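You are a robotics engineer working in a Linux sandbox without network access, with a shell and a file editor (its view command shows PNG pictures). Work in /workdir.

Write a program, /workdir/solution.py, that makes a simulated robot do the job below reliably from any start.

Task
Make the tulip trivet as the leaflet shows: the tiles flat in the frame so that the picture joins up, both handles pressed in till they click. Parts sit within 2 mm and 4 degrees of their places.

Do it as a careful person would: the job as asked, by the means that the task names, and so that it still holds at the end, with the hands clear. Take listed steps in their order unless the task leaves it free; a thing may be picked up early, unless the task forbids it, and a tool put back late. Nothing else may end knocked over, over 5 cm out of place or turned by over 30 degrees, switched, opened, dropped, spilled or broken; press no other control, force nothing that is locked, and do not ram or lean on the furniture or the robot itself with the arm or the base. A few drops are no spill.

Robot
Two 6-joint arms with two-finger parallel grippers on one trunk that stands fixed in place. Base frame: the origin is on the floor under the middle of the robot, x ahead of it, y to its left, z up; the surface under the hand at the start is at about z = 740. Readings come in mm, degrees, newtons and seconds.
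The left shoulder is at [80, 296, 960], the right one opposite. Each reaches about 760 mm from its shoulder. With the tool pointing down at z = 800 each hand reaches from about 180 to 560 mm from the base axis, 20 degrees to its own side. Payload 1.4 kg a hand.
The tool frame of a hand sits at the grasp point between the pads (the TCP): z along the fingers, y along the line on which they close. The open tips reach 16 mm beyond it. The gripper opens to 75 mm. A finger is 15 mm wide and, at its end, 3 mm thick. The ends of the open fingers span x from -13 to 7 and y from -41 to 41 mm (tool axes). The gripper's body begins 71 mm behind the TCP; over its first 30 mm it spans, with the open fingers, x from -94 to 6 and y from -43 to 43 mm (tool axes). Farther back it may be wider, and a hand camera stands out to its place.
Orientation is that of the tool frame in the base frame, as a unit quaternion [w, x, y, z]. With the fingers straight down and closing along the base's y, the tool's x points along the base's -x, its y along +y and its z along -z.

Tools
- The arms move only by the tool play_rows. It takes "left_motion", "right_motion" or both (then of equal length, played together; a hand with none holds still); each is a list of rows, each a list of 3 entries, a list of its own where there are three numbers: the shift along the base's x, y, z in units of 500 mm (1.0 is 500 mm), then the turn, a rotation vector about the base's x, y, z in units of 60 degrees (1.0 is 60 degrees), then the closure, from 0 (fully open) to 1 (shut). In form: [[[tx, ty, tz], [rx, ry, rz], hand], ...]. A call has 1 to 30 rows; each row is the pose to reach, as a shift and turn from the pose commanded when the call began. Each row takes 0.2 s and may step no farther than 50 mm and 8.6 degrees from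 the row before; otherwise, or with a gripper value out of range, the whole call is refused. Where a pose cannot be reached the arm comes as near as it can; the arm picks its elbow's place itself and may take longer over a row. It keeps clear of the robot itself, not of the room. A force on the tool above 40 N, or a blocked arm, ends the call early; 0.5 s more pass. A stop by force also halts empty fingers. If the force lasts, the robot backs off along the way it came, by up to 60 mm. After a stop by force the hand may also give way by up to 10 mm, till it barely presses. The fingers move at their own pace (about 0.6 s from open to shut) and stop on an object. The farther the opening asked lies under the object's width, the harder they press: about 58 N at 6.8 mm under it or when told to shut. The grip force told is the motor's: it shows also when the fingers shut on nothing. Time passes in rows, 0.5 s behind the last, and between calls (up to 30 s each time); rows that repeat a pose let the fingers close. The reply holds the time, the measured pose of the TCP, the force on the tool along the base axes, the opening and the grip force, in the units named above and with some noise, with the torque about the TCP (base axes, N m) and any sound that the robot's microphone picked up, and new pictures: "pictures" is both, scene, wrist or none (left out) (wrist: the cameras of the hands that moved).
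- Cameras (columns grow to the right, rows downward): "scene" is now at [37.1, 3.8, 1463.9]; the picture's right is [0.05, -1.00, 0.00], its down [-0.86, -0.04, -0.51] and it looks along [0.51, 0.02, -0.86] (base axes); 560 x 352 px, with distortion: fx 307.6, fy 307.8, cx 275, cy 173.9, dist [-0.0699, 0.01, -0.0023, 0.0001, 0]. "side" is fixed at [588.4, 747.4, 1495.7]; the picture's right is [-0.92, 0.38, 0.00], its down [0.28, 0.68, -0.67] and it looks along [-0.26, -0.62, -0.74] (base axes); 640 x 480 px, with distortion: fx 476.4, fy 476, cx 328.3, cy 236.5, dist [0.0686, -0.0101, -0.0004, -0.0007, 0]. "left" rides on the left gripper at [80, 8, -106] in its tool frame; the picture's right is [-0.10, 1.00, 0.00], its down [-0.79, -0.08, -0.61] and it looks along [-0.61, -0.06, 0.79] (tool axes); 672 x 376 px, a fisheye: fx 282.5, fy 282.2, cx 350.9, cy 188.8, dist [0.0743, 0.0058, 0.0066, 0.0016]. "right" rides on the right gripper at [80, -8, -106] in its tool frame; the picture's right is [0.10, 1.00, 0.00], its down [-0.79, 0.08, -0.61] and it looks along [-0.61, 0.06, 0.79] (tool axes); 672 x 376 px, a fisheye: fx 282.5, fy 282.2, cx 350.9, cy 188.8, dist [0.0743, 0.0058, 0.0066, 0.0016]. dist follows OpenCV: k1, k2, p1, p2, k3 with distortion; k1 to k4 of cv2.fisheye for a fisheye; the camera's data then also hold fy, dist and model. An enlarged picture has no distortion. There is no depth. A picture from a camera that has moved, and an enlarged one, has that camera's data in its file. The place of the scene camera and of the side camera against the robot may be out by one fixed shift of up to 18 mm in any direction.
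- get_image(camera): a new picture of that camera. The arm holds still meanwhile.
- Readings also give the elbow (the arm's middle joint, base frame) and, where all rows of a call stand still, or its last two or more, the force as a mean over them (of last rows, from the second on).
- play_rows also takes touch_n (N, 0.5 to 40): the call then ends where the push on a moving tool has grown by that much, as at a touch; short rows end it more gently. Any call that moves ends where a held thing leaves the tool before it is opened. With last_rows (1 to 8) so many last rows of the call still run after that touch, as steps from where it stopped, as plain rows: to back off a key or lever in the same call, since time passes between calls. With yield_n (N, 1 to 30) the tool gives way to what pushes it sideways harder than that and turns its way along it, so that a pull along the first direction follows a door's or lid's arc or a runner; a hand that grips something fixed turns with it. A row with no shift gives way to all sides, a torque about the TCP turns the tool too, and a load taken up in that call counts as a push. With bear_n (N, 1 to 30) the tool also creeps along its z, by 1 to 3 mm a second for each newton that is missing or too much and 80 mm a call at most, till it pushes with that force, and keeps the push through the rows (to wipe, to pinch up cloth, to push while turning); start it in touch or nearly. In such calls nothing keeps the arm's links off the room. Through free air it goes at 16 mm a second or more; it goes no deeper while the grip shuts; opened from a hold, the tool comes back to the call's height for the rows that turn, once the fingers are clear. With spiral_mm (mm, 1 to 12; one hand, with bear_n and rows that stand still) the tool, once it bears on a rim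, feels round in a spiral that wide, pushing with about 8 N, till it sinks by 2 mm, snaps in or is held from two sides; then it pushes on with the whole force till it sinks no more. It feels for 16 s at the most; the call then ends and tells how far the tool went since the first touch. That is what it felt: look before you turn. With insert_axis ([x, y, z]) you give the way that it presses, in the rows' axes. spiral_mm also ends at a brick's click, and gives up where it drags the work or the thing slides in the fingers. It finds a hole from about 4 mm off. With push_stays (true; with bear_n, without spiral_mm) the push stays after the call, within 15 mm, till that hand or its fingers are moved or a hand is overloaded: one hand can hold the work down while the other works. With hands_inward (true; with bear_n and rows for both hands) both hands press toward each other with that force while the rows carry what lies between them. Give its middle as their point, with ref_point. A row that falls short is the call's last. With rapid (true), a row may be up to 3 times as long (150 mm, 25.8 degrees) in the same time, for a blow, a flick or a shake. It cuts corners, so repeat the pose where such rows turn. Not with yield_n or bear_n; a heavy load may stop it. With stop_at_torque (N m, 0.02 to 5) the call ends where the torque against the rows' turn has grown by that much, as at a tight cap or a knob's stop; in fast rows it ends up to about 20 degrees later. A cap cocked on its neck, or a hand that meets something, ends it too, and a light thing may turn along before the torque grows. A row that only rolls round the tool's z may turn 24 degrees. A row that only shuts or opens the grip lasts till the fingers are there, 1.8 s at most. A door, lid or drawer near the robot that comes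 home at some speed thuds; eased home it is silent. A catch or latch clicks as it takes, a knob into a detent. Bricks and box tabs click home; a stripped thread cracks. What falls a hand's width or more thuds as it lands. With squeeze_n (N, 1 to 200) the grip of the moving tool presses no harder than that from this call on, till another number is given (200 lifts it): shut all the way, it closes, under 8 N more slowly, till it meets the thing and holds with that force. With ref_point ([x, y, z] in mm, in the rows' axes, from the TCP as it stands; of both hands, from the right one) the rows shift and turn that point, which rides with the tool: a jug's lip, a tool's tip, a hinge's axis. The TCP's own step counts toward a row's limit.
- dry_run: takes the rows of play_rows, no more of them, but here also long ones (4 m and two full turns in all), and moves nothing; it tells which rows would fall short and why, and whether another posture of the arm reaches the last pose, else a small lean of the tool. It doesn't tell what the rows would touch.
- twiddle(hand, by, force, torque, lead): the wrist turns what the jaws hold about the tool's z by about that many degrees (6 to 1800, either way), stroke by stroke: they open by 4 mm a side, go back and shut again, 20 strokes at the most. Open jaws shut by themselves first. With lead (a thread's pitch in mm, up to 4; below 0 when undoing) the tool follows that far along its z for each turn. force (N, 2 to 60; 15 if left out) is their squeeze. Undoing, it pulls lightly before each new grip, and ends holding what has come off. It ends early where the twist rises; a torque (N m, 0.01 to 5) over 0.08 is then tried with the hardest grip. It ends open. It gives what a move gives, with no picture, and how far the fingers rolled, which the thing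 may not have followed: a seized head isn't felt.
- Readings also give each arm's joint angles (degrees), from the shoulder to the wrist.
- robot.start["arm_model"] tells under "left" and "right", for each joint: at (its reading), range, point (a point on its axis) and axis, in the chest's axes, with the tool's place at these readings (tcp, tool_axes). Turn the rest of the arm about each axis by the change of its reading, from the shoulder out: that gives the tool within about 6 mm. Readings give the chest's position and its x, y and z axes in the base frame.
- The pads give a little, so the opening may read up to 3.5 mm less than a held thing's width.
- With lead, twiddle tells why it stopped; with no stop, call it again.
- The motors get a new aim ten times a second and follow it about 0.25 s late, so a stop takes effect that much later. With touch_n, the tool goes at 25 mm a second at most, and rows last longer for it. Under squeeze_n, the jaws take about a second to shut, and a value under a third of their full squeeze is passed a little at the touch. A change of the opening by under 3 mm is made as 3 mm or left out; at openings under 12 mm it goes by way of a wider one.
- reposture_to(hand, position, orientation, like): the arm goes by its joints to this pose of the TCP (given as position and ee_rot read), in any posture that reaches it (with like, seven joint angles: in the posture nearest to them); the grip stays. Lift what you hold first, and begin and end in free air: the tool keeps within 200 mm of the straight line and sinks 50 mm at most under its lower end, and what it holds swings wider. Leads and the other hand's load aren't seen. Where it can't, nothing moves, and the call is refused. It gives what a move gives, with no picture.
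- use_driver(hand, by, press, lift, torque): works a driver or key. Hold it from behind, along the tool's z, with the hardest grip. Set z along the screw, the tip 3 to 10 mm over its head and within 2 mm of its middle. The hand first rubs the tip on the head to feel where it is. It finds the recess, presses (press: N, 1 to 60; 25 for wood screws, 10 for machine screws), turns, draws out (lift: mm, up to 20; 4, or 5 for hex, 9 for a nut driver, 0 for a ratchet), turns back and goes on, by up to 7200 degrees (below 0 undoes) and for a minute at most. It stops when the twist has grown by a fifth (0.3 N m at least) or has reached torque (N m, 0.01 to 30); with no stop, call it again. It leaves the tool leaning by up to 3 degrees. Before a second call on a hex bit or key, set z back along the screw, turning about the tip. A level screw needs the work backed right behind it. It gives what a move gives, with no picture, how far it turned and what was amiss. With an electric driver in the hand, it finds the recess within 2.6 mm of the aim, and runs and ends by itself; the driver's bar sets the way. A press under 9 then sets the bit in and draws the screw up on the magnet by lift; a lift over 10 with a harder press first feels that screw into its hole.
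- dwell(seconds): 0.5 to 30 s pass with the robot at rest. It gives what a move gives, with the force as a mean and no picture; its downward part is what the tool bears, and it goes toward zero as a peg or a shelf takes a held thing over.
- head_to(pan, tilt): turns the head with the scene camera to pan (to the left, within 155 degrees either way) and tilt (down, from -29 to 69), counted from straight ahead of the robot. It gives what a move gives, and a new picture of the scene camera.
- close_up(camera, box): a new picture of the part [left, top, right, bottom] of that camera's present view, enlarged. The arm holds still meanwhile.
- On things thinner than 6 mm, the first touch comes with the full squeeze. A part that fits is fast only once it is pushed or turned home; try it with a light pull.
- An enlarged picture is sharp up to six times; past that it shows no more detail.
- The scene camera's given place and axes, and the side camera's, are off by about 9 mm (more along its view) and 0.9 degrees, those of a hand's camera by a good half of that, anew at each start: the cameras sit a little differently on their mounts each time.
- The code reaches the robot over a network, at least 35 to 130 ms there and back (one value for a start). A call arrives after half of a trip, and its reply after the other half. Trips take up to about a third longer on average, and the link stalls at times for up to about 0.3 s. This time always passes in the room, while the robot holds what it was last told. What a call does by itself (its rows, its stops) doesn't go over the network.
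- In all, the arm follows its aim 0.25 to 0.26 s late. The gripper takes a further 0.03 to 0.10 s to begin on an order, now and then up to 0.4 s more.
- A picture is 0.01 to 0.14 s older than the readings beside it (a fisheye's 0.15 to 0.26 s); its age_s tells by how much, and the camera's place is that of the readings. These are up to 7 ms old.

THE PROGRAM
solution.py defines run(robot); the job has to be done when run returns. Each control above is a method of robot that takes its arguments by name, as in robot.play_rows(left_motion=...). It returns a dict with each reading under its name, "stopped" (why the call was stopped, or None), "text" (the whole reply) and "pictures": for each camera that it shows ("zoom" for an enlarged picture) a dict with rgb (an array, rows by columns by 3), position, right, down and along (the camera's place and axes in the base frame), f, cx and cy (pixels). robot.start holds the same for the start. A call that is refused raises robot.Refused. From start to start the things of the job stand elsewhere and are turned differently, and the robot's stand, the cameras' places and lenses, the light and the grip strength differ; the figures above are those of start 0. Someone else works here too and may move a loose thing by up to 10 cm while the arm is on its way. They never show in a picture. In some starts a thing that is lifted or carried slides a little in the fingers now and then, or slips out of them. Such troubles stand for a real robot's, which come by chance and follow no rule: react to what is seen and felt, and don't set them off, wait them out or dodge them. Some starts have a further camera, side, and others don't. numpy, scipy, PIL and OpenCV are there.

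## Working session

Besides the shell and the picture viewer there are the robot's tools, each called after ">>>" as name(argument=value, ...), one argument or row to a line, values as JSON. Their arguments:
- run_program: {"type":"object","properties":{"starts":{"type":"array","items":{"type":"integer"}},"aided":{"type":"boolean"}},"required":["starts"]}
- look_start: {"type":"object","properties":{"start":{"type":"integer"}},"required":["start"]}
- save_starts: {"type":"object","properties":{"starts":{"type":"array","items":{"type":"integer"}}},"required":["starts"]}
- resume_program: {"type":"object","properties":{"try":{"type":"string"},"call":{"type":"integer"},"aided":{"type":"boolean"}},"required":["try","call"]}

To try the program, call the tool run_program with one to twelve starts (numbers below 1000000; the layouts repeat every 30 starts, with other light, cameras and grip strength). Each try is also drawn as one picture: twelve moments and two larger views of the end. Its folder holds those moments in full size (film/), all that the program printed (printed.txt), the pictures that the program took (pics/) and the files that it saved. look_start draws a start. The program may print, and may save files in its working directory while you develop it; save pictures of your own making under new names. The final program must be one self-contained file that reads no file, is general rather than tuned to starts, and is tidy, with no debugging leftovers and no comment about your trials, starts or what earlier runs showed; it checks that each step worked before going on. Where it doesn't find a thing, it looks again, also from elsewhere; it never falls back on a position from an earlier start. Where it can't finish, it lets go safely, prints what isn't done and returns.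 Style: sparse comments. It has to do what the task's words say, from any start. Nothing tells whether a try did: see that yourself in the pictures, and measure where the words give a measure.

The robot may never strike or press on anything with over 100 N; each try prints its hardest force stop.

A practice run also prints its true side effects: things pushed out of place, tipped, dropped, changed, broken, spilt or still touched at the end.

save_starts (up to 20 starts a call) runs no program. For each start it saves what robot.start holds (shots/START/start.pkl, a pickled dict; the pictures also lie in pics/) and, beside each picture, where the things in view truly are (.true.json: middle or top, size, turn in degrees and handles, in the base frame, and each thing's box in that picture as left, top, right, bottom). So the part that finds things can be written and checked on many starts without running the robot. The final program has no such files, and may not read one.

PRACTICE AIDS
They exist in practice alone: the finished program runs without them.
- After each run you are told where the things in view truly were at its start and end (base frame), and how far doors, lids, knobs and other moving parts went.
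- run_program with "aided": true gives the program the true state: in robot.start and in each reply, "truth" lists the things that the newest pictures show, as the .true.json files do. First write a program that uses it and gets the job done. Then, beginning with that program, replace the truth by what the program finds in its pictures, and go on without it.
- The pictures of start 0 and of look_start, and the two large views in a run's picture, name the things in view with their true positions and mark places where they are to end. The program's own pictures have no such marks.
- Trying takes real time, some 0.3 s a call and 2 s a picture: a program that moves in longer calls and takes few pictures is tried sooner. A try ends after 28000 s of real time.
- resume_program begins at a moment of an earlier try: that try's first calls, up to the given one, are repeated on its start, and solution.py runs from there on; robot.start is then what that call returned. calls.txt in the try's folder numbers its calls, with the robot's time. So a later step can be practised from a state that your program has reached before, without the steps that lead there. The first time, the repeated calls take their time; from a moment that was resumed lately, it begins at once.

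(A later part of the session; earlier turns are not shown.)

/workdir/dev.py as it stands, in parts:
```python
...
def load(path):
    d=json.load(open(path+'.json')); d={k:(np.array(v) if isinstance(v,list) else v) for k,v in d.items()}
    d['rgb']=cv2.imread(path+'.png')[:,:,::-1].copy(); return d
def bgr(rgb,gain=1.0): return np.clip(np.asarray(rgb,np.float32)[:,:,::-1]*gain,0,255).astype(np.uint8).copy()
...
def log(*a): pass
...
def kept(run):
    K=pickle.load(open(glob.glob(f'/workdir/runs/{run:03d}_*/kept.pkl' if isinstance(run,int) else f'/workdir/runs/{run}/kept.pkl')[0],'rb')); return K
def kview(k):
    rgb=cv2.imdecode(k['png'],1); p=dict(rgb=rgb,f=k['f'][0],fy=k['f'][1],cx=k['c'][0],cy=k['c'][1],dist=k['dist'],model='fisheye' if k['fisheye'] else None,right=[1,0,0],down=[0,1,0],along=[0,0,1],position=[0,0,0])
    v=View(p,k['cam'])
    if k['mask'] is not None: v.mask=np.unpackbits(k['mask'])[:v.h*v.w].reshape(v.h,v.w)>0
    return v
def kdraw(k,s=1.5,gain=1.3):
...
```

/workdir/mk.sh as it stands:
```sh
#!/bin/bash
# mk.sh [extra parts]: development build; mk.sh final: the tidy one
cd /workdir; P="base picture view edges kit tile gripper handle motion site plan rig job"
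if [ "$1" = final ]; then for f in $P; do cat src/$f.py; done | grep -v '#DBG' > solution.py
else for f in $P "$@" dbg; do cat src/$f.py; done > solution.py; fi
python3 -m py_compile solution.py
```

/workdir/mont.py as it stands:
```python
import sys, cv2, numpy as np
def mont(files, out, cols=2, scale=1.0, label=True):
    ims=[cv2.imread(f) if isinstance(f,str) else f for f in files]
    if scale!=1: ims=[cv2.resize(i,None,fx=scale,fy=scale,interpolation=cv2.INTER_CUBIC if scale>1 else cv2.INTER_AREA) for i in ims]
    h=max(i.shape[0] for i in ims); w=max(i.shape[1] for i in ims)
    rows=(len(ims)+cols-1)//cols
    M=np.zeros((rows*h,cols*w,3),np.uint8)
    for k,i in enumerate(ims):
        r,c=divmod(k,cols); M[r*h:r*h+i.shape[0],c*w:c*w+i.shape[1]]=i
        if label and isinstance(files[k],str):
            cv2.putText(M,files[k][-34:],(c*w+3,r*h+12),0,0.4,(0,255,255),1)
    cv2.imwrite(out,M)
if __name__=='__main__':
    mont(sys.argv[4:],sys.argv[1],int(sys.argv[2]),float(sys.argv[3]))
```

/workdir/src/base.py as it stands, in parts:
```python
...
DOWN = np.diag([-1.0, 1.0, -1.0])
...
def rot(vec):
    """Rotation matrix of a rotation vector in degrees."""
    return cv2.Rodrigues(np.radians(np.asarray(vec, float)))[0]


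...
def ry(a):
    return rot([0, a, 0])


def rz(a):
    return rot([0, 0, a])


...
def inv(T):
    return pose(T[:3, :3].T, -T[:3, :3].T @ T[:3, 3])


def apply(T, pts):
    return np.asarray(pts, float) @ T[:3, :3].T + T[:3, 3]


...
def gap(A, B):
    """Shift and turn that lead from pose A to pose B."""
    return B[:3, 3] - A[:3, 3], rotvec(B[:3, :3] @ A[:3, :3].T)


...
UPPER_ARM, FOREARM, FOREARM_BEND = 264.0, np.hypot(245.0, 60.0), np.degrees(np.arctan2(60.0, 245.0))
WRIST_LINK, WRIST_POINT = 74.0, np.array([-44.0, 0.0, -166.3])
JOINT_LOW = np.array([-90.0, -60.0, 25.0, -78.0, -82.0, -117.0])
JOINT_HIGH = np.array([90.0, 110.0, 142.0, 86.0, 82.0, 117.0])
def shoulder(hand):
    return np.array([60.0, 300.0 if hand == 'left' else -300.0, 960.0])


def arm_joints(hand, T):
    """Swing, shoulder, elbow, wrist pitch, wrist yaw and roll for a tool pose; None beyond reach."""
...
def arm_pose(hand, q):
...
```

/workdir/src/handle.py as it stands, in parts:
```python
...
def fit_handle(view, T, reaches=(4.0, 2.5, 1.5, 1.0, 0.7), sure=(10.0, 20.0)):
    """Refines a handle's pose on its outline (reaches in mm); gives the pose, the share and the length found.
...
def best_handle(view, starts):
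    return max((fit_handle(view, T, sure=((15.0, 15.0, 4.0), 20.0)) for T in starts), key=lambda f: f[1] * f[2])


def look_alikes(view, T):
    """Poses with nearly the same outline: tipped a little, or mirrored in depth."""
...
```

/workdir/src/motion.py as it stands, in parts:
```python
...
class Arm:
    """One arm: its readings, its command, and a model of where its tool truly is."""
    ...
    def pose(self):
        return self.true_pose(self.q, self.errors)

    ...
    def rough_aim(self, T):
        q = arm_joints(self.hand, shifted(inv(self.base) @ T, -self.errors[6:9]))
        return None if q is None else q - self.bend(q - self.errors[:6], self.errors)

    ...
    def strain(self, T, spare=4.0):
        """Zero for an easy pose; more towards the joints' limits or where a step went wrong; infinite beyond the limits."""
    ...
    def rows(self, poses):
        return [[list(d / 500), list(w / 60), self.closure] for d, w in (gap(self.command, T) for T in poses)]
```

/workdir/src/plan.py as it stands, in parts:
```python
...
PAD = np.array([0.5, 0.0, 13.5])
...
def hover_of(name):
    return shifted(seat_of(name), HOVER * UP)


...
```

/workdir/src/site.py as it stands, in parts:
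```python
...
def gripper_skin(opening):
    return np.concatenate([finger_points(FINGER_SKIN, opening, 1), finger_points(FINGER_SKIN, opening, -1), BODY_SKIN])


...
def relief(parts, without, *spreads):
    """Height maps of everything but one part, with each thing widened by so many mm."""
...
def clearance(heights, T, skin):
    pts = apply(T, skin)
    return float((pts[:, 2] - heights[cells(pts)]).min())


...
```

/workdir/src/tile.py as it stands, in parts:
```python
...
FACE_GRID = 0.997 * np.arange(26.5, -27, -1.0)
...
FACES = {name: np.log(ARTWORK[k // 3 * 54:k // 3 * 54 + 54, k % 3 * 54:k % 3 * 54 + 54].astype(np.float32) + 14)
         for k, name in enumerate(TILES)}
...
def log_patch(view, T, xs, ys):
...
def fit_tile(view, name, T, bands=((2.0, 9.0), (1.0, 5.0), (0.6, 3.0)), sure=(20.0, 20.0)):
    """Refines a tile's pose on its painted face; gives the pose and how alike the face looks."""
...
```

```bash
cd /workdir && python3 - <<'E'
exec(open('dev.py').read())
ims=[]
for r,i in (('021_start0',59),('021_start1',33),('021_start2',53),('021_start5',45),('021_start5',115),('021_start4',87)):
    K=kept(r); k=K[i]; im=kdraw(k,1.0 if k['tag']=='tile' else 0.56); print(r,i,k['tag'],k['share'],K[i-1]['arm']['q'].round(), K[i-1]['arm']['errors'][:6])
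    ims.append(cv2.copyMakeBorder(im,0,400,0,700,0)[:376,:672])
mont(ims,'v/a.png',2)
E
awk '$1>=145 && $1<=153' runs/021_start4/log.txt | cut -c1-170;  grep -h "short by" runs/021_start*/log.txt | sed 's/.*(row [0-9]*: //; s/;.*//' | sort | uniq -c
```

```text
021_start0 59 tile 0.0 [ 27.  73.  38.  46. -12. -23.] [-0.53 -0.74 -0.46 -1.03  0.13 -0.67]
021_start1 33 tile 0.5734586119651794 [ 42.  54.  73.  23. -25. -31.] [-0.68 -0.49 -0.7  -0.57 -0.86 -3.52]
021_start2 53 tile 0.01648232899606228 [ 4. 58. 63. 58. 10. 91.] [-0.32 -0.58  0.97 -0.05 -0.12 -0.98]
021_start5 45 tile 0.6082780361175537 [ 33.  56.  64.  43. -10. -32.] [ 0.39 -0.78  0.89  0.77 -1.53  0.59]
021_start5 115 handle 0.5457391142845154 [ 6. 59. 56. 64.  2. -9.] [ 0.63 -0.04  0.85  0.17 -1.53  0.39]
021_start4 87 tile 0.9260991215705872 [-15.  66.  46.  59.  -6. -29.] [-0.97 -0.51  1.03 -0.31  1.24 -2.13]
147  82   kit right 0.90 [1.26 -0.34 -2.14] [-0.22 -0.17 0.10] [0.10 0.17 0.09 0.04 0.06 0.05]
147  84   spot two-leaf 0.95 [-0.32 -0.41 0.21] [0.18 0.51 0.60]
147  84 SEAT two-leaf right 0 [-0.67 -0.14 1.14] -> [-0.32 -0.41 0.21] [0.18 0.51 0.60] True
147  84 plan one-leaf left 4.05 67.00 lean 10.15 [0.00 0.00 -1.59] True
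150  84   go left [1.07 -9.7 -11.1] [2.20 2.41 -2.20] [-0.40 0.24 -0.62 -0.11 -0.46 -0.09]
151  84   kit left 0.97 [0.03 1.81 -1.09] [-0.03 0.00 -0.07] [0.19 0.19 0.24 0.03 0.11 0.04]
151  86   spot one-leaf 0.95 [-0.30 0.92 0.28] [-0.15 0.70 -0.05]
151  86 plan one-leaf left 3.22 67.00 lean 9.77 [0.00 0.00 -1.59] True
152  86   go left [2.99 -0.83 15.2] [-0.04 -1.41 -0.01] [-0.40 0.24 -0.62 -0.11 -0.46 -0.09]
153  86   kit left 0.96 [0.51 0.16 0.72] [-0.07 0.16 -0.14] [0.18 0.24 0.23 0.03 0.11 0.04]
153  88   spot one-leaf 0.93 [0.02 -0.26 -0.28] [-0.03 0.14 -0.08]
153  88   at grip [3.4 -0.45 16.2] [-0.08 -1.43 -0.05]
153  88 setback: the fingers do not get round the one-leaf
      9 joint 4 at its end (1 is at the shoulder)
     19 the arm would meet the robot's body
```

View /workdir/v/a.png

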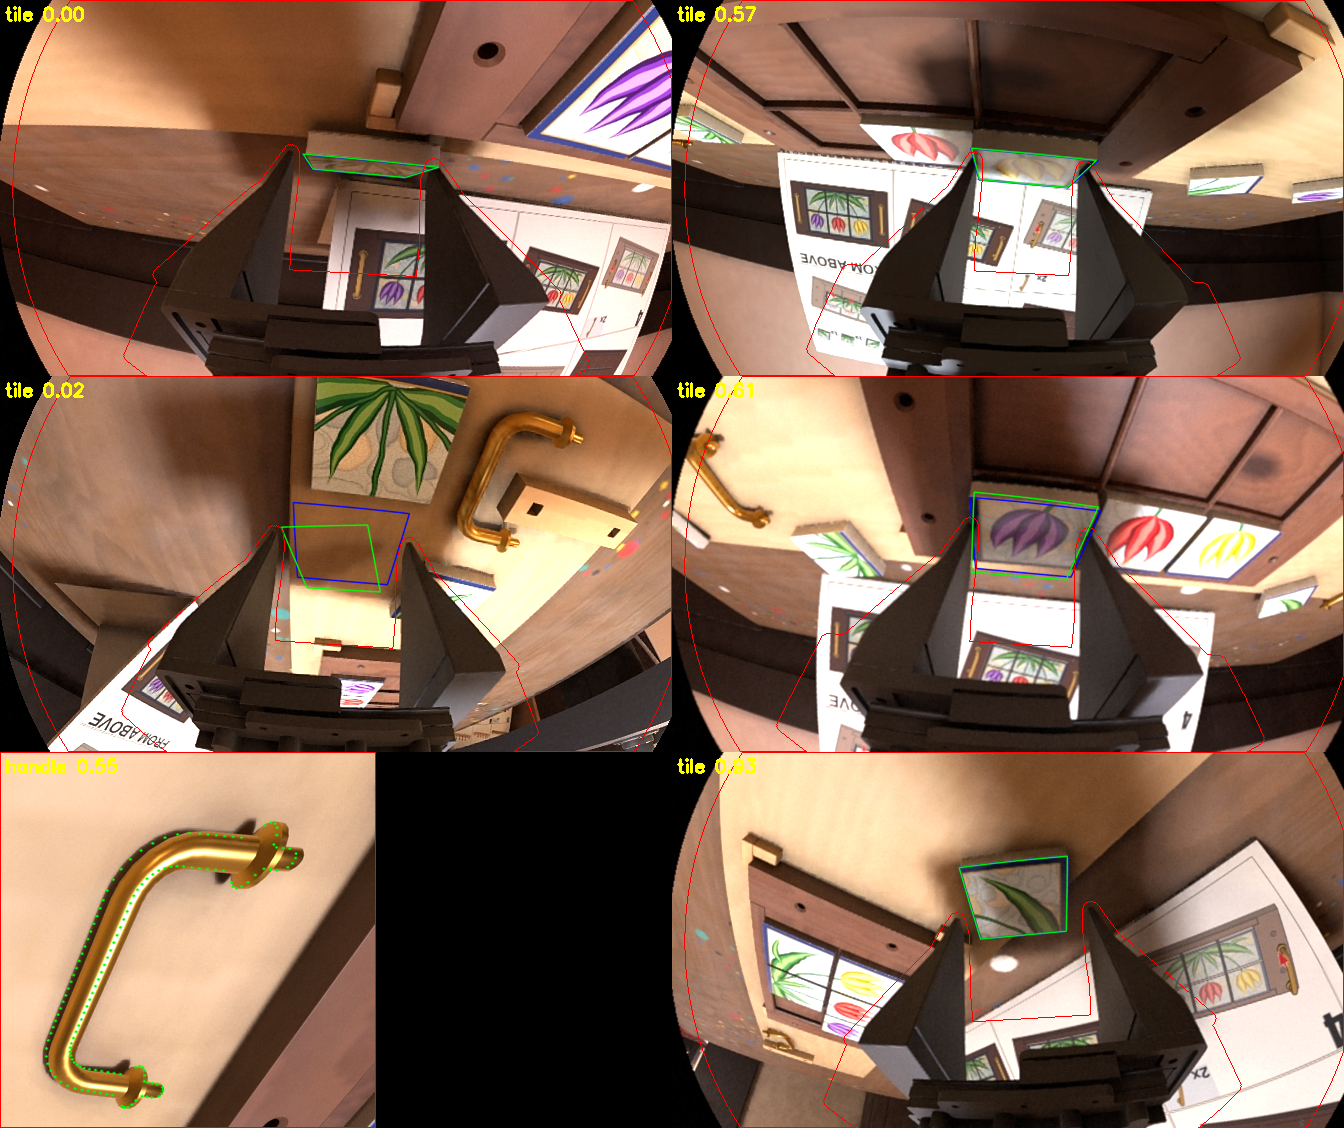

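```bash
cd /workdir && grep -n "go left\|reply" runs/021_start4/log.txt | cut -c1-200 | head -12; python3 - <<'E'
exec(open('dev.py').read())
import re
for s in range(6):
    K=kept('021_start%d'%s); L=open('runs/021_start%d/log.txt'%s).read().split('\n'); last=-9
    for j,l in enumerate(L):
        if 'short by' in l:
            c,n=map(int,l.split()[:2]); hand='left' if 'left hand' in l else 'right'
            nx=[k for k in K[n:n+2] if k['tag']=='kit' and k['arm']['hand']==hand]
            a=nx[0]['arm'] if nx else None
            print(s,c,hand,re.search(r'\(row.*',l).group(0)[:75], '' if a is None else (a['q'].round(), a['errors'][3].round(1), arm_pose(hand,a['q'])[:3,3].round()))
E
```

```text
2:  6   0   go left [0.83 0.04 -0.09] [-0.20 -0.20 -0.15] [0.00 -0.10 -0.20 0.00 0.00 0.00]
5:  9   2   go left [1.34 -0.04 -0.42] [0.18 -0.24 -0.15] [-0.03 -0.08 -0.23 0.11 0.06 0.09]
7: 11   3   go left [0.49 0.25 0.62] [0.21 0.02 -0.20] [-0.03 -0.16 -0.13 0.12 -0.05 0.14]
19: 23   8   go left [-0.51 -1.06 -0.68] [-0.18 -0.09 0.15] [-0.03 -0.21 0.02 -0.05 -0.10 0.24]
23: 25  10   go left [-1.92 1.46 -0.90] [0.06 0.34 0.16] [0.02 -0.18 -0.08 0.08 -0.04 0.13]
27: 27  12   go left [0.23 0.24 -0.85] [-0.10 0.19 0.04] [-0.04 -0.19 -0.19 0.06 -0.02 0.13]
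32: 31  14   reply play_rows left hand out of reach, approached as far as the arm can: row 3 (row 3: the arm would meet the robot's body; short by 13.0 mm and 2.0 degrees)
33: 31  14   go left [3.2 -2.30 27.3] [0.22 -1.30 -0.57] [-0.09 -0.29 -0.11 0.02 0.04 0.16]
36: 33  16   reply play_rows left hand out of reach, approached as far as the arm can: row 2 (row 2: the arm would meet the robot's body; short by 5.0 mm and 3.0 degrees)
37: 33  16   go left [2.34 -2.32 40.0] [0.02 -1.50 -0.39] [-0.09 -0.29 -0.11 0.02 0.04 0.16]
90: 76  38   go left [4.4 -11.2 7.4] [2.49 -0.14 -2.18] [-0.09 -0.29 -0.11 0.02 0.04 0.16]
94: 78  40   go left [-0.39 0.21 -1.01] [0.11 0.15 0.32] [-0.09 -0.29 -0.11 0.02 0.04 0.16]
0 60 right (row 3: the arm would meet the robot's body; short by 6.0 mm and 0.0 degree (array([ 62.,  40.,  93.,  52., -38., -93.]), np.float64(-1.8), array([306.,  14., 806.]))
0 62 right (row 3: the arm would meet the robot's body; short by 13.0 mm and 0.0 degre 
1 80 left (row 11: the arm would meet the robot's body; short by 3.0 mm and 1.0 degre (array([-42.,  23., 128.,  17.,  10.,  50.]), np.float64(7.4), array([294.,  81., 773.]))
1 84 left (row 12: the arm would meet the robot's body; short by 3.0 mm and 1.0 degre (array([-42.,  23., 128.,  16.,  11.,  49.]), np.float64(7.4), array([295.,  82., 776.]))
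1 85 left (row 1: the arm would meet the robot's body; short by 3.0 mm and 1.0 degree (array([-42.,  23., 128.,  16.,  11.,  49.]), np.float64(7.4), array([295.,  82., 776.]))
1 86 left (row 4: the arm would meet the robot's body; short by 3.0 mm and 1.0 degree (array([-42.,  23., 128.,  16.,  11.,  49.]), np.float64(7.4), array([295.,  82., 776.]))
1 88 left (row 1: the arm would meet the robot's body; short by 3.0 mm and 0.0 degree (array([-42.,  23., 128.,  17.,  10.,  50.]), np.float64(7.4), array([293.,  81., 775.]))
1 89 left (row 11: the arm would meet the robot's body; short by 3.0 mm and 2.0 degre (array([-42.,  23., 128.,  17.,  10.,  50.]), np.float64(7.4), array([293.,  81., 775.]))
1 90 left (row 1: the arm would meet the robot's body; short by 4.0 mm and 2.0 degree (array([-42.,  23., 128.,  17.,  10.,  50.]), np.float64(7.4), array([293.,  81., 775.]))
1 101 left (row 7: the arm would meet the robot's body; short by 10.0 mm and 1.0 degre (array([-47.,  13., 133.,  17.,  18.,  54.]), np.float64(7.3), array([288.,  81., 808.]))
2 341 left (row 6: the arm would meet the robot's body; short by 4.0 mm and 0.0 degree (array([-60.,  37.,  97.,  31.,  16.,  54.]), np.float64(3.3), array([290., -71., 802.]))
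2 427 right (row 4: joint 4 at its end (1 is at the shoulder); short by 12.0 mm and 2.0 (array([11., 55., 63., 87., 40., 44.]), np.float64(0.2), array([ 397., -152.,  863.]))
2 430 right (row 1: joint 4 at its end (1 is at the shoulder); short by 33.0 mm and 2.0 (array([10., 55., 63., 87., 40., 44.]), np.float64(0.2), array([ 398., -153.,  863.]))
2 433 right (row 1: joint 4 at its end (1 is at the shoulder); short by 18.0 mm and 1.0 (array([10., 55., 63., 87., 40., 45.]), np.float64(0.2), array([ 399., -157.,  864.]))
2 436 right (row 1: joint 4 at its end (1 is at the shoulder); short by 19.0 mm and 1.0 (array([ 9., 55., 63., 87., 40., 44.]), np.float64(0.2), array([ 400., -161.,  864.]))
2 439 right (row 1: joint 4 at its end (1 is at the shoulder); short by 19.0 mm and 1.0 (array([ 8., 55., 63., 87., 40., 44.]), np.float64(0.2), array([ 402., -167.,  865.]))
2 442 right (row 1: joint 4 at its end (1 is at the shoulder); short by 21.0 mm and 1.0 (array([ 7., 54., 63., 87., 40., 45.]), np.float64(0.2), array([ 405., -172.,  868.]))
2 445 right (row 1: joint 4 at its end (1 is at the shoulder); short by 23.0 mm and 1.0 (array([ 7., 54., 63., 87., 39., 44.]), np.float64(0.2), array([ 407., -178.,  869.]))
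2 448 right (row 1: joint 4 at its end (1 is at the shoulder); short by 24.0 mm and 1.0 
2 450 right (row 1: joint 4 at its end (1 is at the shoulder); short by 32.0 mm and 2.0 
4 31 left (row 3: the arm would meet the robot's body; short by 13.0 mm and 2.0 degre (array([-63.,  34., 104.,  42.,  -0., -85.]), np.float64(0.1), array([269., -13., 798.]))
4 33 left (row 2: the arm would meet the robot's body; short by 5.0 mm and 3.0 degree 
4 84 left (row 4: the arm would meet the robot's body; short by 4.0 mm and 1.0 degree (array([-62.,  35., 107.,  38.,  -0., -84.]), np.float64(-0.1), array([269.,  -2., 778.]))
4 86 left (row 3: the arm would meet the robot's body; short by 8.0 mm and 1.0 degree 
4 206 right (row 21: the arm would meet the robot's body; short by 4.0 mm and 0.0 degre (array([ 71.,  36., 131., -30., -25.,  84.]), np.float64(-0.2), array([307.,  68., 799.]))
4 230 right (row 3: the arm would meet the robot's body; short by 6.0 mm and 0.0 degree (array([ 71.,  35., 132., -31., -26.,  83.]), np.float64(-0.1), array([304.,  66., 803.]))
5 175 left (row 8: the arm would meet the robot's body; short by 9.0 mm and 2.0 degree (array([-66.,  40.,  90.,  58.,  12., -58.]), np.float64(0.9), array([269.,   4., 823.]))
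5 177 left (row 9: the arm would meet the robot's body; short by 8.0 mm and 1.0 degree (array([-64.,  37.,  97.,  47.,   6., -68.]), np.float64(1.0), array([274.,  -9., 808.]))
```

```bash
cd /workdir && python3 - <<'E'
exec(open('dev.py').read())
S=[('left',[-42,23,128,17,10,50]),('left',[-47,13,133,17,18,54]),('left',[-60,37,97,31,16,54]),('left',[-63,34,104,42,0,-85]),('left',[-62,35,107,38,0,-84]),('left',[-66,40,90,58,12,-58]),('left',[-64,37,97,47,6,-68]),('right',[62,40,93,52,-38,-93]),('right',[71,36,131,-30,-25,84])]
for h,q in S:
    q=np.array(q,float);T=arm_pose(h,q)
    a,b=np.radians([q[1],q[1]+q[2]-FOREARM_BEND]); e=np.array([20.0,0,0])+UPPER_ARM*np.array([np.sin(a),0,np.cos(a)]); J=shoulder(h)+[e,e+FOREARM*np.array([np.sin(b),0,np.cos(b)])]@rz(-q[0])
    print(h,'cam',apply(T,[80,0,-106]).round(),'wristpt',apply(T,WRIST_POINT).round(),'body',apply(T,[-94,0,-85]).round(),'w4',J[1].round(),'elbow',J[0].round())
E
grep -n "dry" -r src/*.py | head -5
```

```text
left cam [188.  73. 855.] wristpt [290.  93. 945.] body [360. 100. 880.] w4 [ 279.  103. 1018.] elbow [ 152.  218. 1203.]
left cam [170.  69. 871.] wristpt [256.  90. 977.] body [335.  98. 924.] w4 [ 242.  105. 1048.] elbow [ 114.  242. 1217.]
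left cam [175. -58. 871.] wristpt [268. -60. 972.] body [344. -69. 915.] w4 [ 258.  -44. 1044.] elbow [ 149.  145. 1171.]
left cam [336.  31. 903.] wristpt [231. -35. 963.] body [188. -62. 882.] w4 [ 231.  -35. 1037.] elbow [ 136.  151. 1179.]
left cam [336.  43. 886.] wristpt [233. -26. 946.] body [192. -54. 865.] w4 [ 233.  -26. 1020.] elbow [ 140.  149. 1176.]
left cam [302.  41. 950.] wristpt [225. -71. 977.] body [208. -93. 886.] w4 [ 229.  -80. 1051.] elbow [ 137.  127. 1162.]
left cam [321.  40. 923.] wristpt [233. -55. 970.] body [207. -87. 884.] w4 [ 234.  -57. 1044.] elbow [ 138.  139. 1171.]
right cam [194.  81. 841.] wristpt [249.  56. 965.] body [326.   9. 932.] w4 [ 252.   62. 1039.] elbow [ 149. -133. 1162.]
right cam [298. -31. 884.] wristpt [170.  21. 894.] body [183.  89. 829.] w4 [154. -27. 948.] elbow [ 117. -134. 1174.]
src/e7.py:6:    def dry(q):
src/e7.py:8:        r=robot.dry_run(left_motion=a.rows([arm_pose(h,qc+(q-qc)*t) for t in np.linspace(0,1,9)[1:]]))
src/e7.py:10:    r=dry(q0+[0,0,0,10,0,0]); print({k:v for k,v in r.items() if k!='pictures'})
src/e7.py:13:            q=q0.copy(); q[j]=v; print(j,v,dry(q)['text'][:230].replace('\n',' '))
src/e7.py:15:        print(q,dry(np.array(q,float))['text'][:230].replace('\n',' '))
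```

View /workdir/start0/pics/000_side.png

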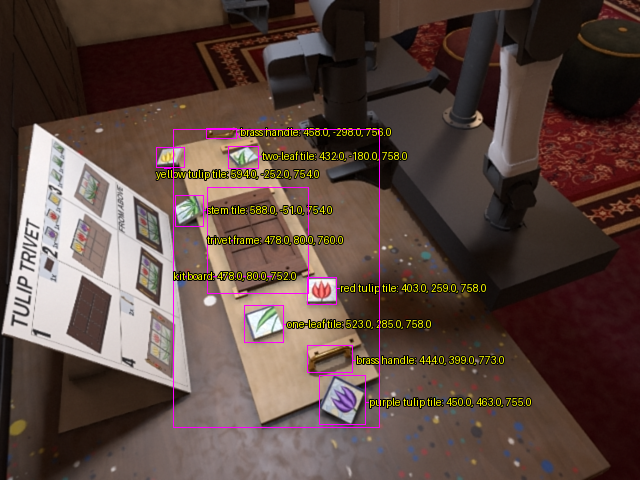

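```bash
cd /workdir && cat > src/e11.py <<'E'

def run(robot):
    rng = np.random.default_rng(1); out = []
    a = Arm('left', robot.start)
    while len(out) < 420:
        T = pose(rz(rng.uniform(-170, 60)) @ ry(-rng.uniform(-25, 45)) @ DOWN, [rng.uniform(200, 340), rng.uniform(-120, 420), rng.uniform(745, 860)])
        q = arm_joints('left', T)
        if q is None or min((q - JOINT_LOW).min(), (JOINT_HIGH - q).min()) < 5: continue
        pts = apply(T, gripper_skin(75)); d = np.maximum(pts[:, 0] - 175, pts[:, 2] - 850).min()
        if not -45 < d < 35: continue
        r = robot.dry_run(left_motion=a.rows([T]))
        out.append((T, q, r['text']))
    pickle.dump(out, open('dry.pkl', 'wb'))
    print(out[0][2][:300]); print(sum('body' in t for _, _, t in out))
E
./mk.sh e11
```

```text
(no output)
```

>>> run_program(
  starts=[0],
  aided=true,
)

```text
start 0: the program ran to its end; ended at 49 s after 420 calls; force stops 0; side effects: none; picture: runs/022_start0/film.png
truly, at the start (base frame, mm): yellow tulip tile middle [594.0, -252.0, 754.0], turned 151.0 degrees; red tulip tile middle [403.0, 259.0, 758.0], turned 159.0 degrees; purple tulip tile middle [450.0, 463.0, 755.0], turned -138.0 degrees; two-leaf tile middle [432.0, -180.0, 758.0], turned 104.0 degrees; stem tile middle [588.0, -51.0, 754.0], turned -90.0 degrees; one-leaf tile middle [523.0, 285.0, 758.0], turned 0.0 degrees; brass handle middle [444.0, 399.0, 773.0], turned 89.0 degrees; brass handle middle [458.0, -298.0, 756.0], turned -79.0 degrees; trivet frame middle [478.0, 80.0, 760.0], turned -90.0 degrees; kit board middle [478.0, 80.0, 752.0], turned -90.0 degrees
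truly, at the end (base frame, mm): yellow tulip tile middle [594.0, -252.0, 754.0], turned 151.0 degrees; red tulip tile middle [403.0, 259.0, 758.0], turned 159.0 degrees; purple tulip tile middle [450.0, 463.0, 755.0], turned -138.0 degrees; two-leaf tile middle [432.0, -180.0, 758.0], turned 104.0 degrees; stem tile middle [588.0, -51.0, 754.0], turned -90.0 degrees; one-leaf tile middle [523.0, 285.0, 758.0], turned 0.0 degrees; brass handle middle [444.0, 399.0, 773.0], turned 89.0 degrees; brass handle middle [458.0, -298.0, 756.0], turned -79.0 degrees; trivet frame middle [478.0, 80.0, 760.0], turned -90.0 degrees; kit board middle [478.0, 80.0, 752.0], turned -90.0 degrees
every row is in reach
85
End: calls 420 real 50 cpu 1
```

```bash
cd /workdir && python3 - <<'E'
exec(open('dev.py').read())
import re,collections
D=pickle.load(open('runs/022_start0/dry.pkl','rb'))
print(collections.Counter(re.sub(r'[\d.]+','',t)[:110] for _,_,t in D).most_common(5))
hit=np.array(['body' in t for _,_,t in D]); ok=np.array(['every row' in t for _,_,t in D])
sk=gripper_skin(75)
for name,S in (('skin',sk),('points',np.array([[85,0,-112],[-75,0,-90],[-44,0,-166],[-10,0,-90]]))):
    P=[apply(T,S) for T,_,_ in D]; res=[]
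    for X in range(130,230,5):
        for Z in range(780,920,5):
            d=np.array([np.maximum(p[:,0]-X,p[:,2]-Z).min() for p in P])
            res.append((((d>0)&hit).sum()*5+((d<0)&ok).sum(),X,Z,((d>0)&hit).sum(),((d<0)&ok).sum()))
    print(name,sorted(res)[:6])
    _,X,Z,_,_=min(res); d=np.array([np.maximum(p[:,0]-X,p[:,2]-Z).min() for p in P])
    print(' hits',np.sort(d[hit])[-12:].round(),' ok',np.sort(d[ok])[:25].round())
E
```

```text
[('every row is in reach', 335), ("left hand would fall short: row  (row : the arm would meet the robot's body; short by  mm and  degrees; no cle", 85)]
skin [(np.int64(81), 160, 870, np.int64(2), np.int64(71)), (np.int64(84), 165, 855, np.int64(7), np.int64(49)), (np.int64(87), 165, 860, np.int64(5), np.int64(62)), (np.int64(87), 180, 845, np.int64(4), np.int64(67)), (np.int64(88), 165, 870, np.int64(1), np.int64(83)), (np.int64(89), 160, 865, np.int64(6), np.int64(59))]
 hits [-4. -4. -3. -3. -3. -2. -2. -2. -1. -0.  4.  8.]  ok [-39. -34. -31. -28. -27. -27. -26. -25. -25. -23. -22. -22. -22. -21. -20. -20. -19. -19. -18. -17. -17. -16. -15. -15. -15.]
points [(np.int64(142), 225, 900, np.int64(8), np.int64(102)), (np.int64(144), 220, 900, np.int64(10), np.int64(94)), (np.int64(153), 220, 905, np.int64(9), np.int64(108)), (np.int64(153), 225, 905, np.int64(7), np.int64(118)), (np.int64(157), 215, 900, np.int64(14), np.int64(87)), (np.int64(160), 225, 895, np.int64(14), np.int64(90))]
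 hits [-3. -3. -2. -0.  4.  7.  8. 11. 14. 20. 21. 25.]  ok [-45. -41. -40. -40. -38. -38. -37. -36. -35. -33. -31. -31. -30. -29. -29. -28. -28. -28. -27. -26. -26. -26. -25. -25. -25.]
```

```bash
cd /workdir && python3 - <<'E'
exec(open('dev.py').read())
from scipy.optimize import minimize
D=pickle.load(open('runs/022_start0/dry.pkl','rb'))
hit=np.array(['body' in t for _,_,t in D]); Ts=np.array([T for T,_,_ in D])
S=[('left',[-42,23,128,17,10,50]),('left',[-47,13,133,17,18,54]),('left',[-60,37,97,31,16,54]),('left',[-63,34,104,42,0,-85]),('left',[-62,35,107,38,0,-84]),('left',[-66,40,90,58,12,-58]),('left',[-64,37,97,47,6,-68]),('right',[62,40,93,52,-38,-93]),('right',[71,36,131,-30,-25,84])]
Es=np.array([arm_pose(h,np.array(q,float)) for h,q in S])
def dist(p,Ts,each=False):
    X,Z=p[:2]; B=p[2:].reshape(-1,4)
    P=np.einsum('nij,kj->nki',Ts[:,:3,:3],B[:,:3])+Ts[:,None,:3,3]
    dx,dz=P[...,0]-X,P[...,2]-Z
    d=np.hypot(np.maximum(dx,0),np.maximum(dz,0))+np.minimum(np.maximum(dx,dz),0)-B[:,3]
    return d if each else d.min(1)
p0=np.array([160,850, 85,0,-112,35, -70,0,-85,35, -44,0,-130,45, -10,30,-40,20, -10,-30,-40,20.])
def loss(p):
    d=dist(p,Ts); return np.logaddexp(0,np.where(hit,d,-d)/1.5).sum()+(((p-p0)/25)**2).sum()
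r=minimize(loss,p0,method='Powell'); p=r.x; print(p[:2].round(),p[2:].reshape(-1,4).round()); d=dist(p,Ts)
print(' hits',np.sort(d[hit])[-8:].round(),' ok',np.sort(d[~hit])[:8].round(), np.bincount(dist(p,Ts,True)[hit].argmin(1)))
print(dist(p,Es).round())
E
```

```text
[162. 851.] [[  82.   10. -119.   20.]
 [ -77.  -35.  -62.   27.]
 [ -44.   -0. -130.   45.]
 [   2.   26.  -48.   30.]
 [ -22.  -29.  -46.   40.]]
 hits [-2. -1. -1. -1. -1. -1. -0.  0.]  ok [-4. -1. -1. -0.  0.  1.  2.  2.] [17 39  0  5 24]
[  4.  10.  11.  -4.  -3.   7.   7.   9. -10.]
```

```bash
cd /workdir && python3 - <<'E'
exec(open('dev.py').read())
K=kept('021_start5'); k=K[45]; v=kview(k); T=k['T']; n=k['name']
M,a=fit_tile(v,n,T); print(a,gap(T,M))
M2,a=fit_tile(v,n,M); print(a,gap(T,M2))
ax=K[44]['arm']['pose'][:3,1]
for t in (-20,-10,10,20):
    S=pose(rot(t*ax)@T[:3,:3],T[:3,3]); M3,a=fit_tile(v,n,S); print(t,a,gap(T,M3))
ims=[cv2.resize(bgr(np.exp(log_patch(v,X,FACE_GRID,FACE_GRID)[0]),1.8),None,fx=5,fy=5) for X in (T,M)]+[cv2.resize(bgr(np.exp(FACES[n])),None,fx=5,fy=5)]
ims.append(cv2.resize(bgr(v.rgb[90:225,285:440],1.8),(310,270)))
mont([cv2.copyMakeBorder(i,0,0,0,310-i.shape[1],0) for i in ims],'v/a.png',4)
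k=K[115]; v=kview(k); M=k['M']
for _ in range(3):
    M,s,l=fit_handle(v,M); print(s,gap(k['M'],M))
print(best_handle(v,look_alikes(v,M))[1:])
E
awk '$1>=76 && $1<=88' runs/021_start5/log.txt | cut -c1-170
```

```text
0.6083948612213135 (array([ 2.02, -0.52, -1.96]), array([-2.83, -6.77, -3.32]))
0.6081206798553467 (array([ 2.05, -0.52, -1.99]), array([-2.85, -6.8 , -3.35]))
-20 0.3830767571926117 (array([ 1.48, -0.58,  0.91]), array([ -6.55, -15.  ,  -2.89]))
-10 0.6080422401428223 (array([ 2.05, -0.52, -1.98]), array([-2.81, -6.81, -3.34]))
10 0.8312795758247375 (array([-0.15, -0.07, -2.67]), array([-0.73,  4.28,  0.02]))
20 0.8312855362892151 (array([-0.15, -0.07, -2.67]), array([-0.73,  4.28,  0.02]))
0.7600710391998291 (array([ 0.85, -1.99,  3.39]), array([-1.27,  4.22,  2.63]))
0.7618305087089539 (array([ 0.83, -1.92,  3.34]), array([-0.52,  4.91,  2.78]))
0.7677735090255737 (array([ 0.85, -1.89,  3.28]), array([-0.43,  4.99,  2.83]))
(0.946049690246582, 264.8939208984375)
 76  42   gripped 53.10 22.20
 78  42   go right [-0.80 -0.84 -0.43] [0.24 0.35 0.18] [-0.02 -0.36 -0.31 0.16 0.15 0.01]
 79  42   kit right 0.97 [1.81 -2.35 0.75] [-0.14 0.11 0.10] [0.09 0.06 0.07 0.03 0.06 0.05]
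 79  44   spot purple tulip 0.87 [0.78 1.12 -0.44] [0.43 0.08 0.70]
 80  44   go right [-0.79 -0.22 -0.22] [-0.14 0.37 0.06] [0.04 -0.31 -0.43 0.18 -0.04 -0.08]
 81  44   go right [-1.90 -1.12 -1.10] [-0.25 0.48 0.04] [0.05 -0.40 -0.26 -0.05 -0.08 -0.10]
 82  44   go right [0.70 1.36 0.63] [0.24 -0.22 -0.11] [0.05 -0.43 -0.28 -0.22 -0.10 -0.11]
 83  44   go right [-2.49 -1.52 -2.19] [-0.23 0.72 -0.08] [0.02 -0.42 -0.25 -0.14 -0.11 -0.03]
 84  44   go right [1.49 1.07 1.84] [0.11 -0.33 -0.02] [0.05 -0.50 -0.27 -0.34 -0.19 -0.00]
 85  44   go right [-2.70 -1.82 -3.2] [-0.36 0.61 0.02] [0.03 -0.50 -0.12 -0.36 -0.15 0.01]
 86  44   go right [0.99 0.47 0.94] [0.09 -0.21 0.09] [0.04 -0.56 -0.27 -0.44 -0.16 0.00]
 87  44   go right [-0.09 0.28 0.66] [-0.04 0.26 0.19] [0.04 -0.54 -0.22 -0.40 -0.15 -0.04]
 88  44   kit right 0.95 [0.04 -0.23 -0.37] [-0.07 0.06 -0.02] [0.10 0.06 0.07 0.03 0.06 0.05]
 88  46   spot purple tulip 0.61 [2.05 -0.53 -1.98] [-2.86 -6.8 -3.4]
 88  46 setback: the purple tulip is not where it was
```

View /workdir/v/a.png

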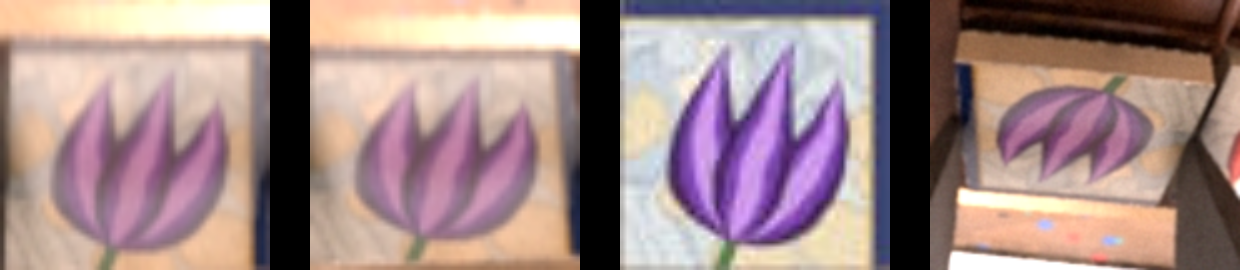

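```bash
cd /workdir && python3 - <<'E'
exec(open('dev.py').read())
K=kept('021_start5'); k=K[77]; a=K[76]['arm']; arm=Arm.__new__(Arm); arm.__dict__.update(a); arm.mishaps=[]; del arm.__dict__['pose']; arm.seen_at=arm.q
hold=inv(a['pose'])@k['M']; goal=hover_of(k['name'])@inv(hold); print(arm.rough_aim(goal),arm.errors[:6],arm.strain(goal,1.0), clearance(relief(K[76]['parts'],k['name'],2)[0],goal,gripper_skin(61)), apply(inv(hold),PAD))
D=pickle.load(open('runs/022_start0/dry.pkl','rb'))
hit=np.array(['body' in t for _,_,t in D])
B=np.array([[82,10,-119,22],[82,-10,-119,22],[-77,30,-64,30],[-77,-30,-64,30],[-10,28,-46,35],[-10,-28,-46,35],[-44,0,-130,50]])
def dist(T):
    d=apply(T,B[:,:3])[:,::2]-[162,851]
    return (np.linalg.norm(np.maximum(d,0),axis=1)+np.minimum(d.max(1),0)-B[:,3]).min()
d=np.array([dist(T) for T,_,_ in D]); print(np.sort(d[hit])[-8:].round(),np.sort(d[~hit])[:12].round())
E
```

```text
[ 46.53  67.2   42.75  55.33 -12.24 -46.33] [ 0.58 -0.14  0.91  0.21 -1.49  0.44] 0.07449291598844802 1.5101080779003304 [-1.73  2.67 -0.88]
[2. 3. 3. 7. 7. 7. 7. 9.] [-9. -3. -1. -1. -1. -1. -1.  0.  1.  1.  1.  3.]
```

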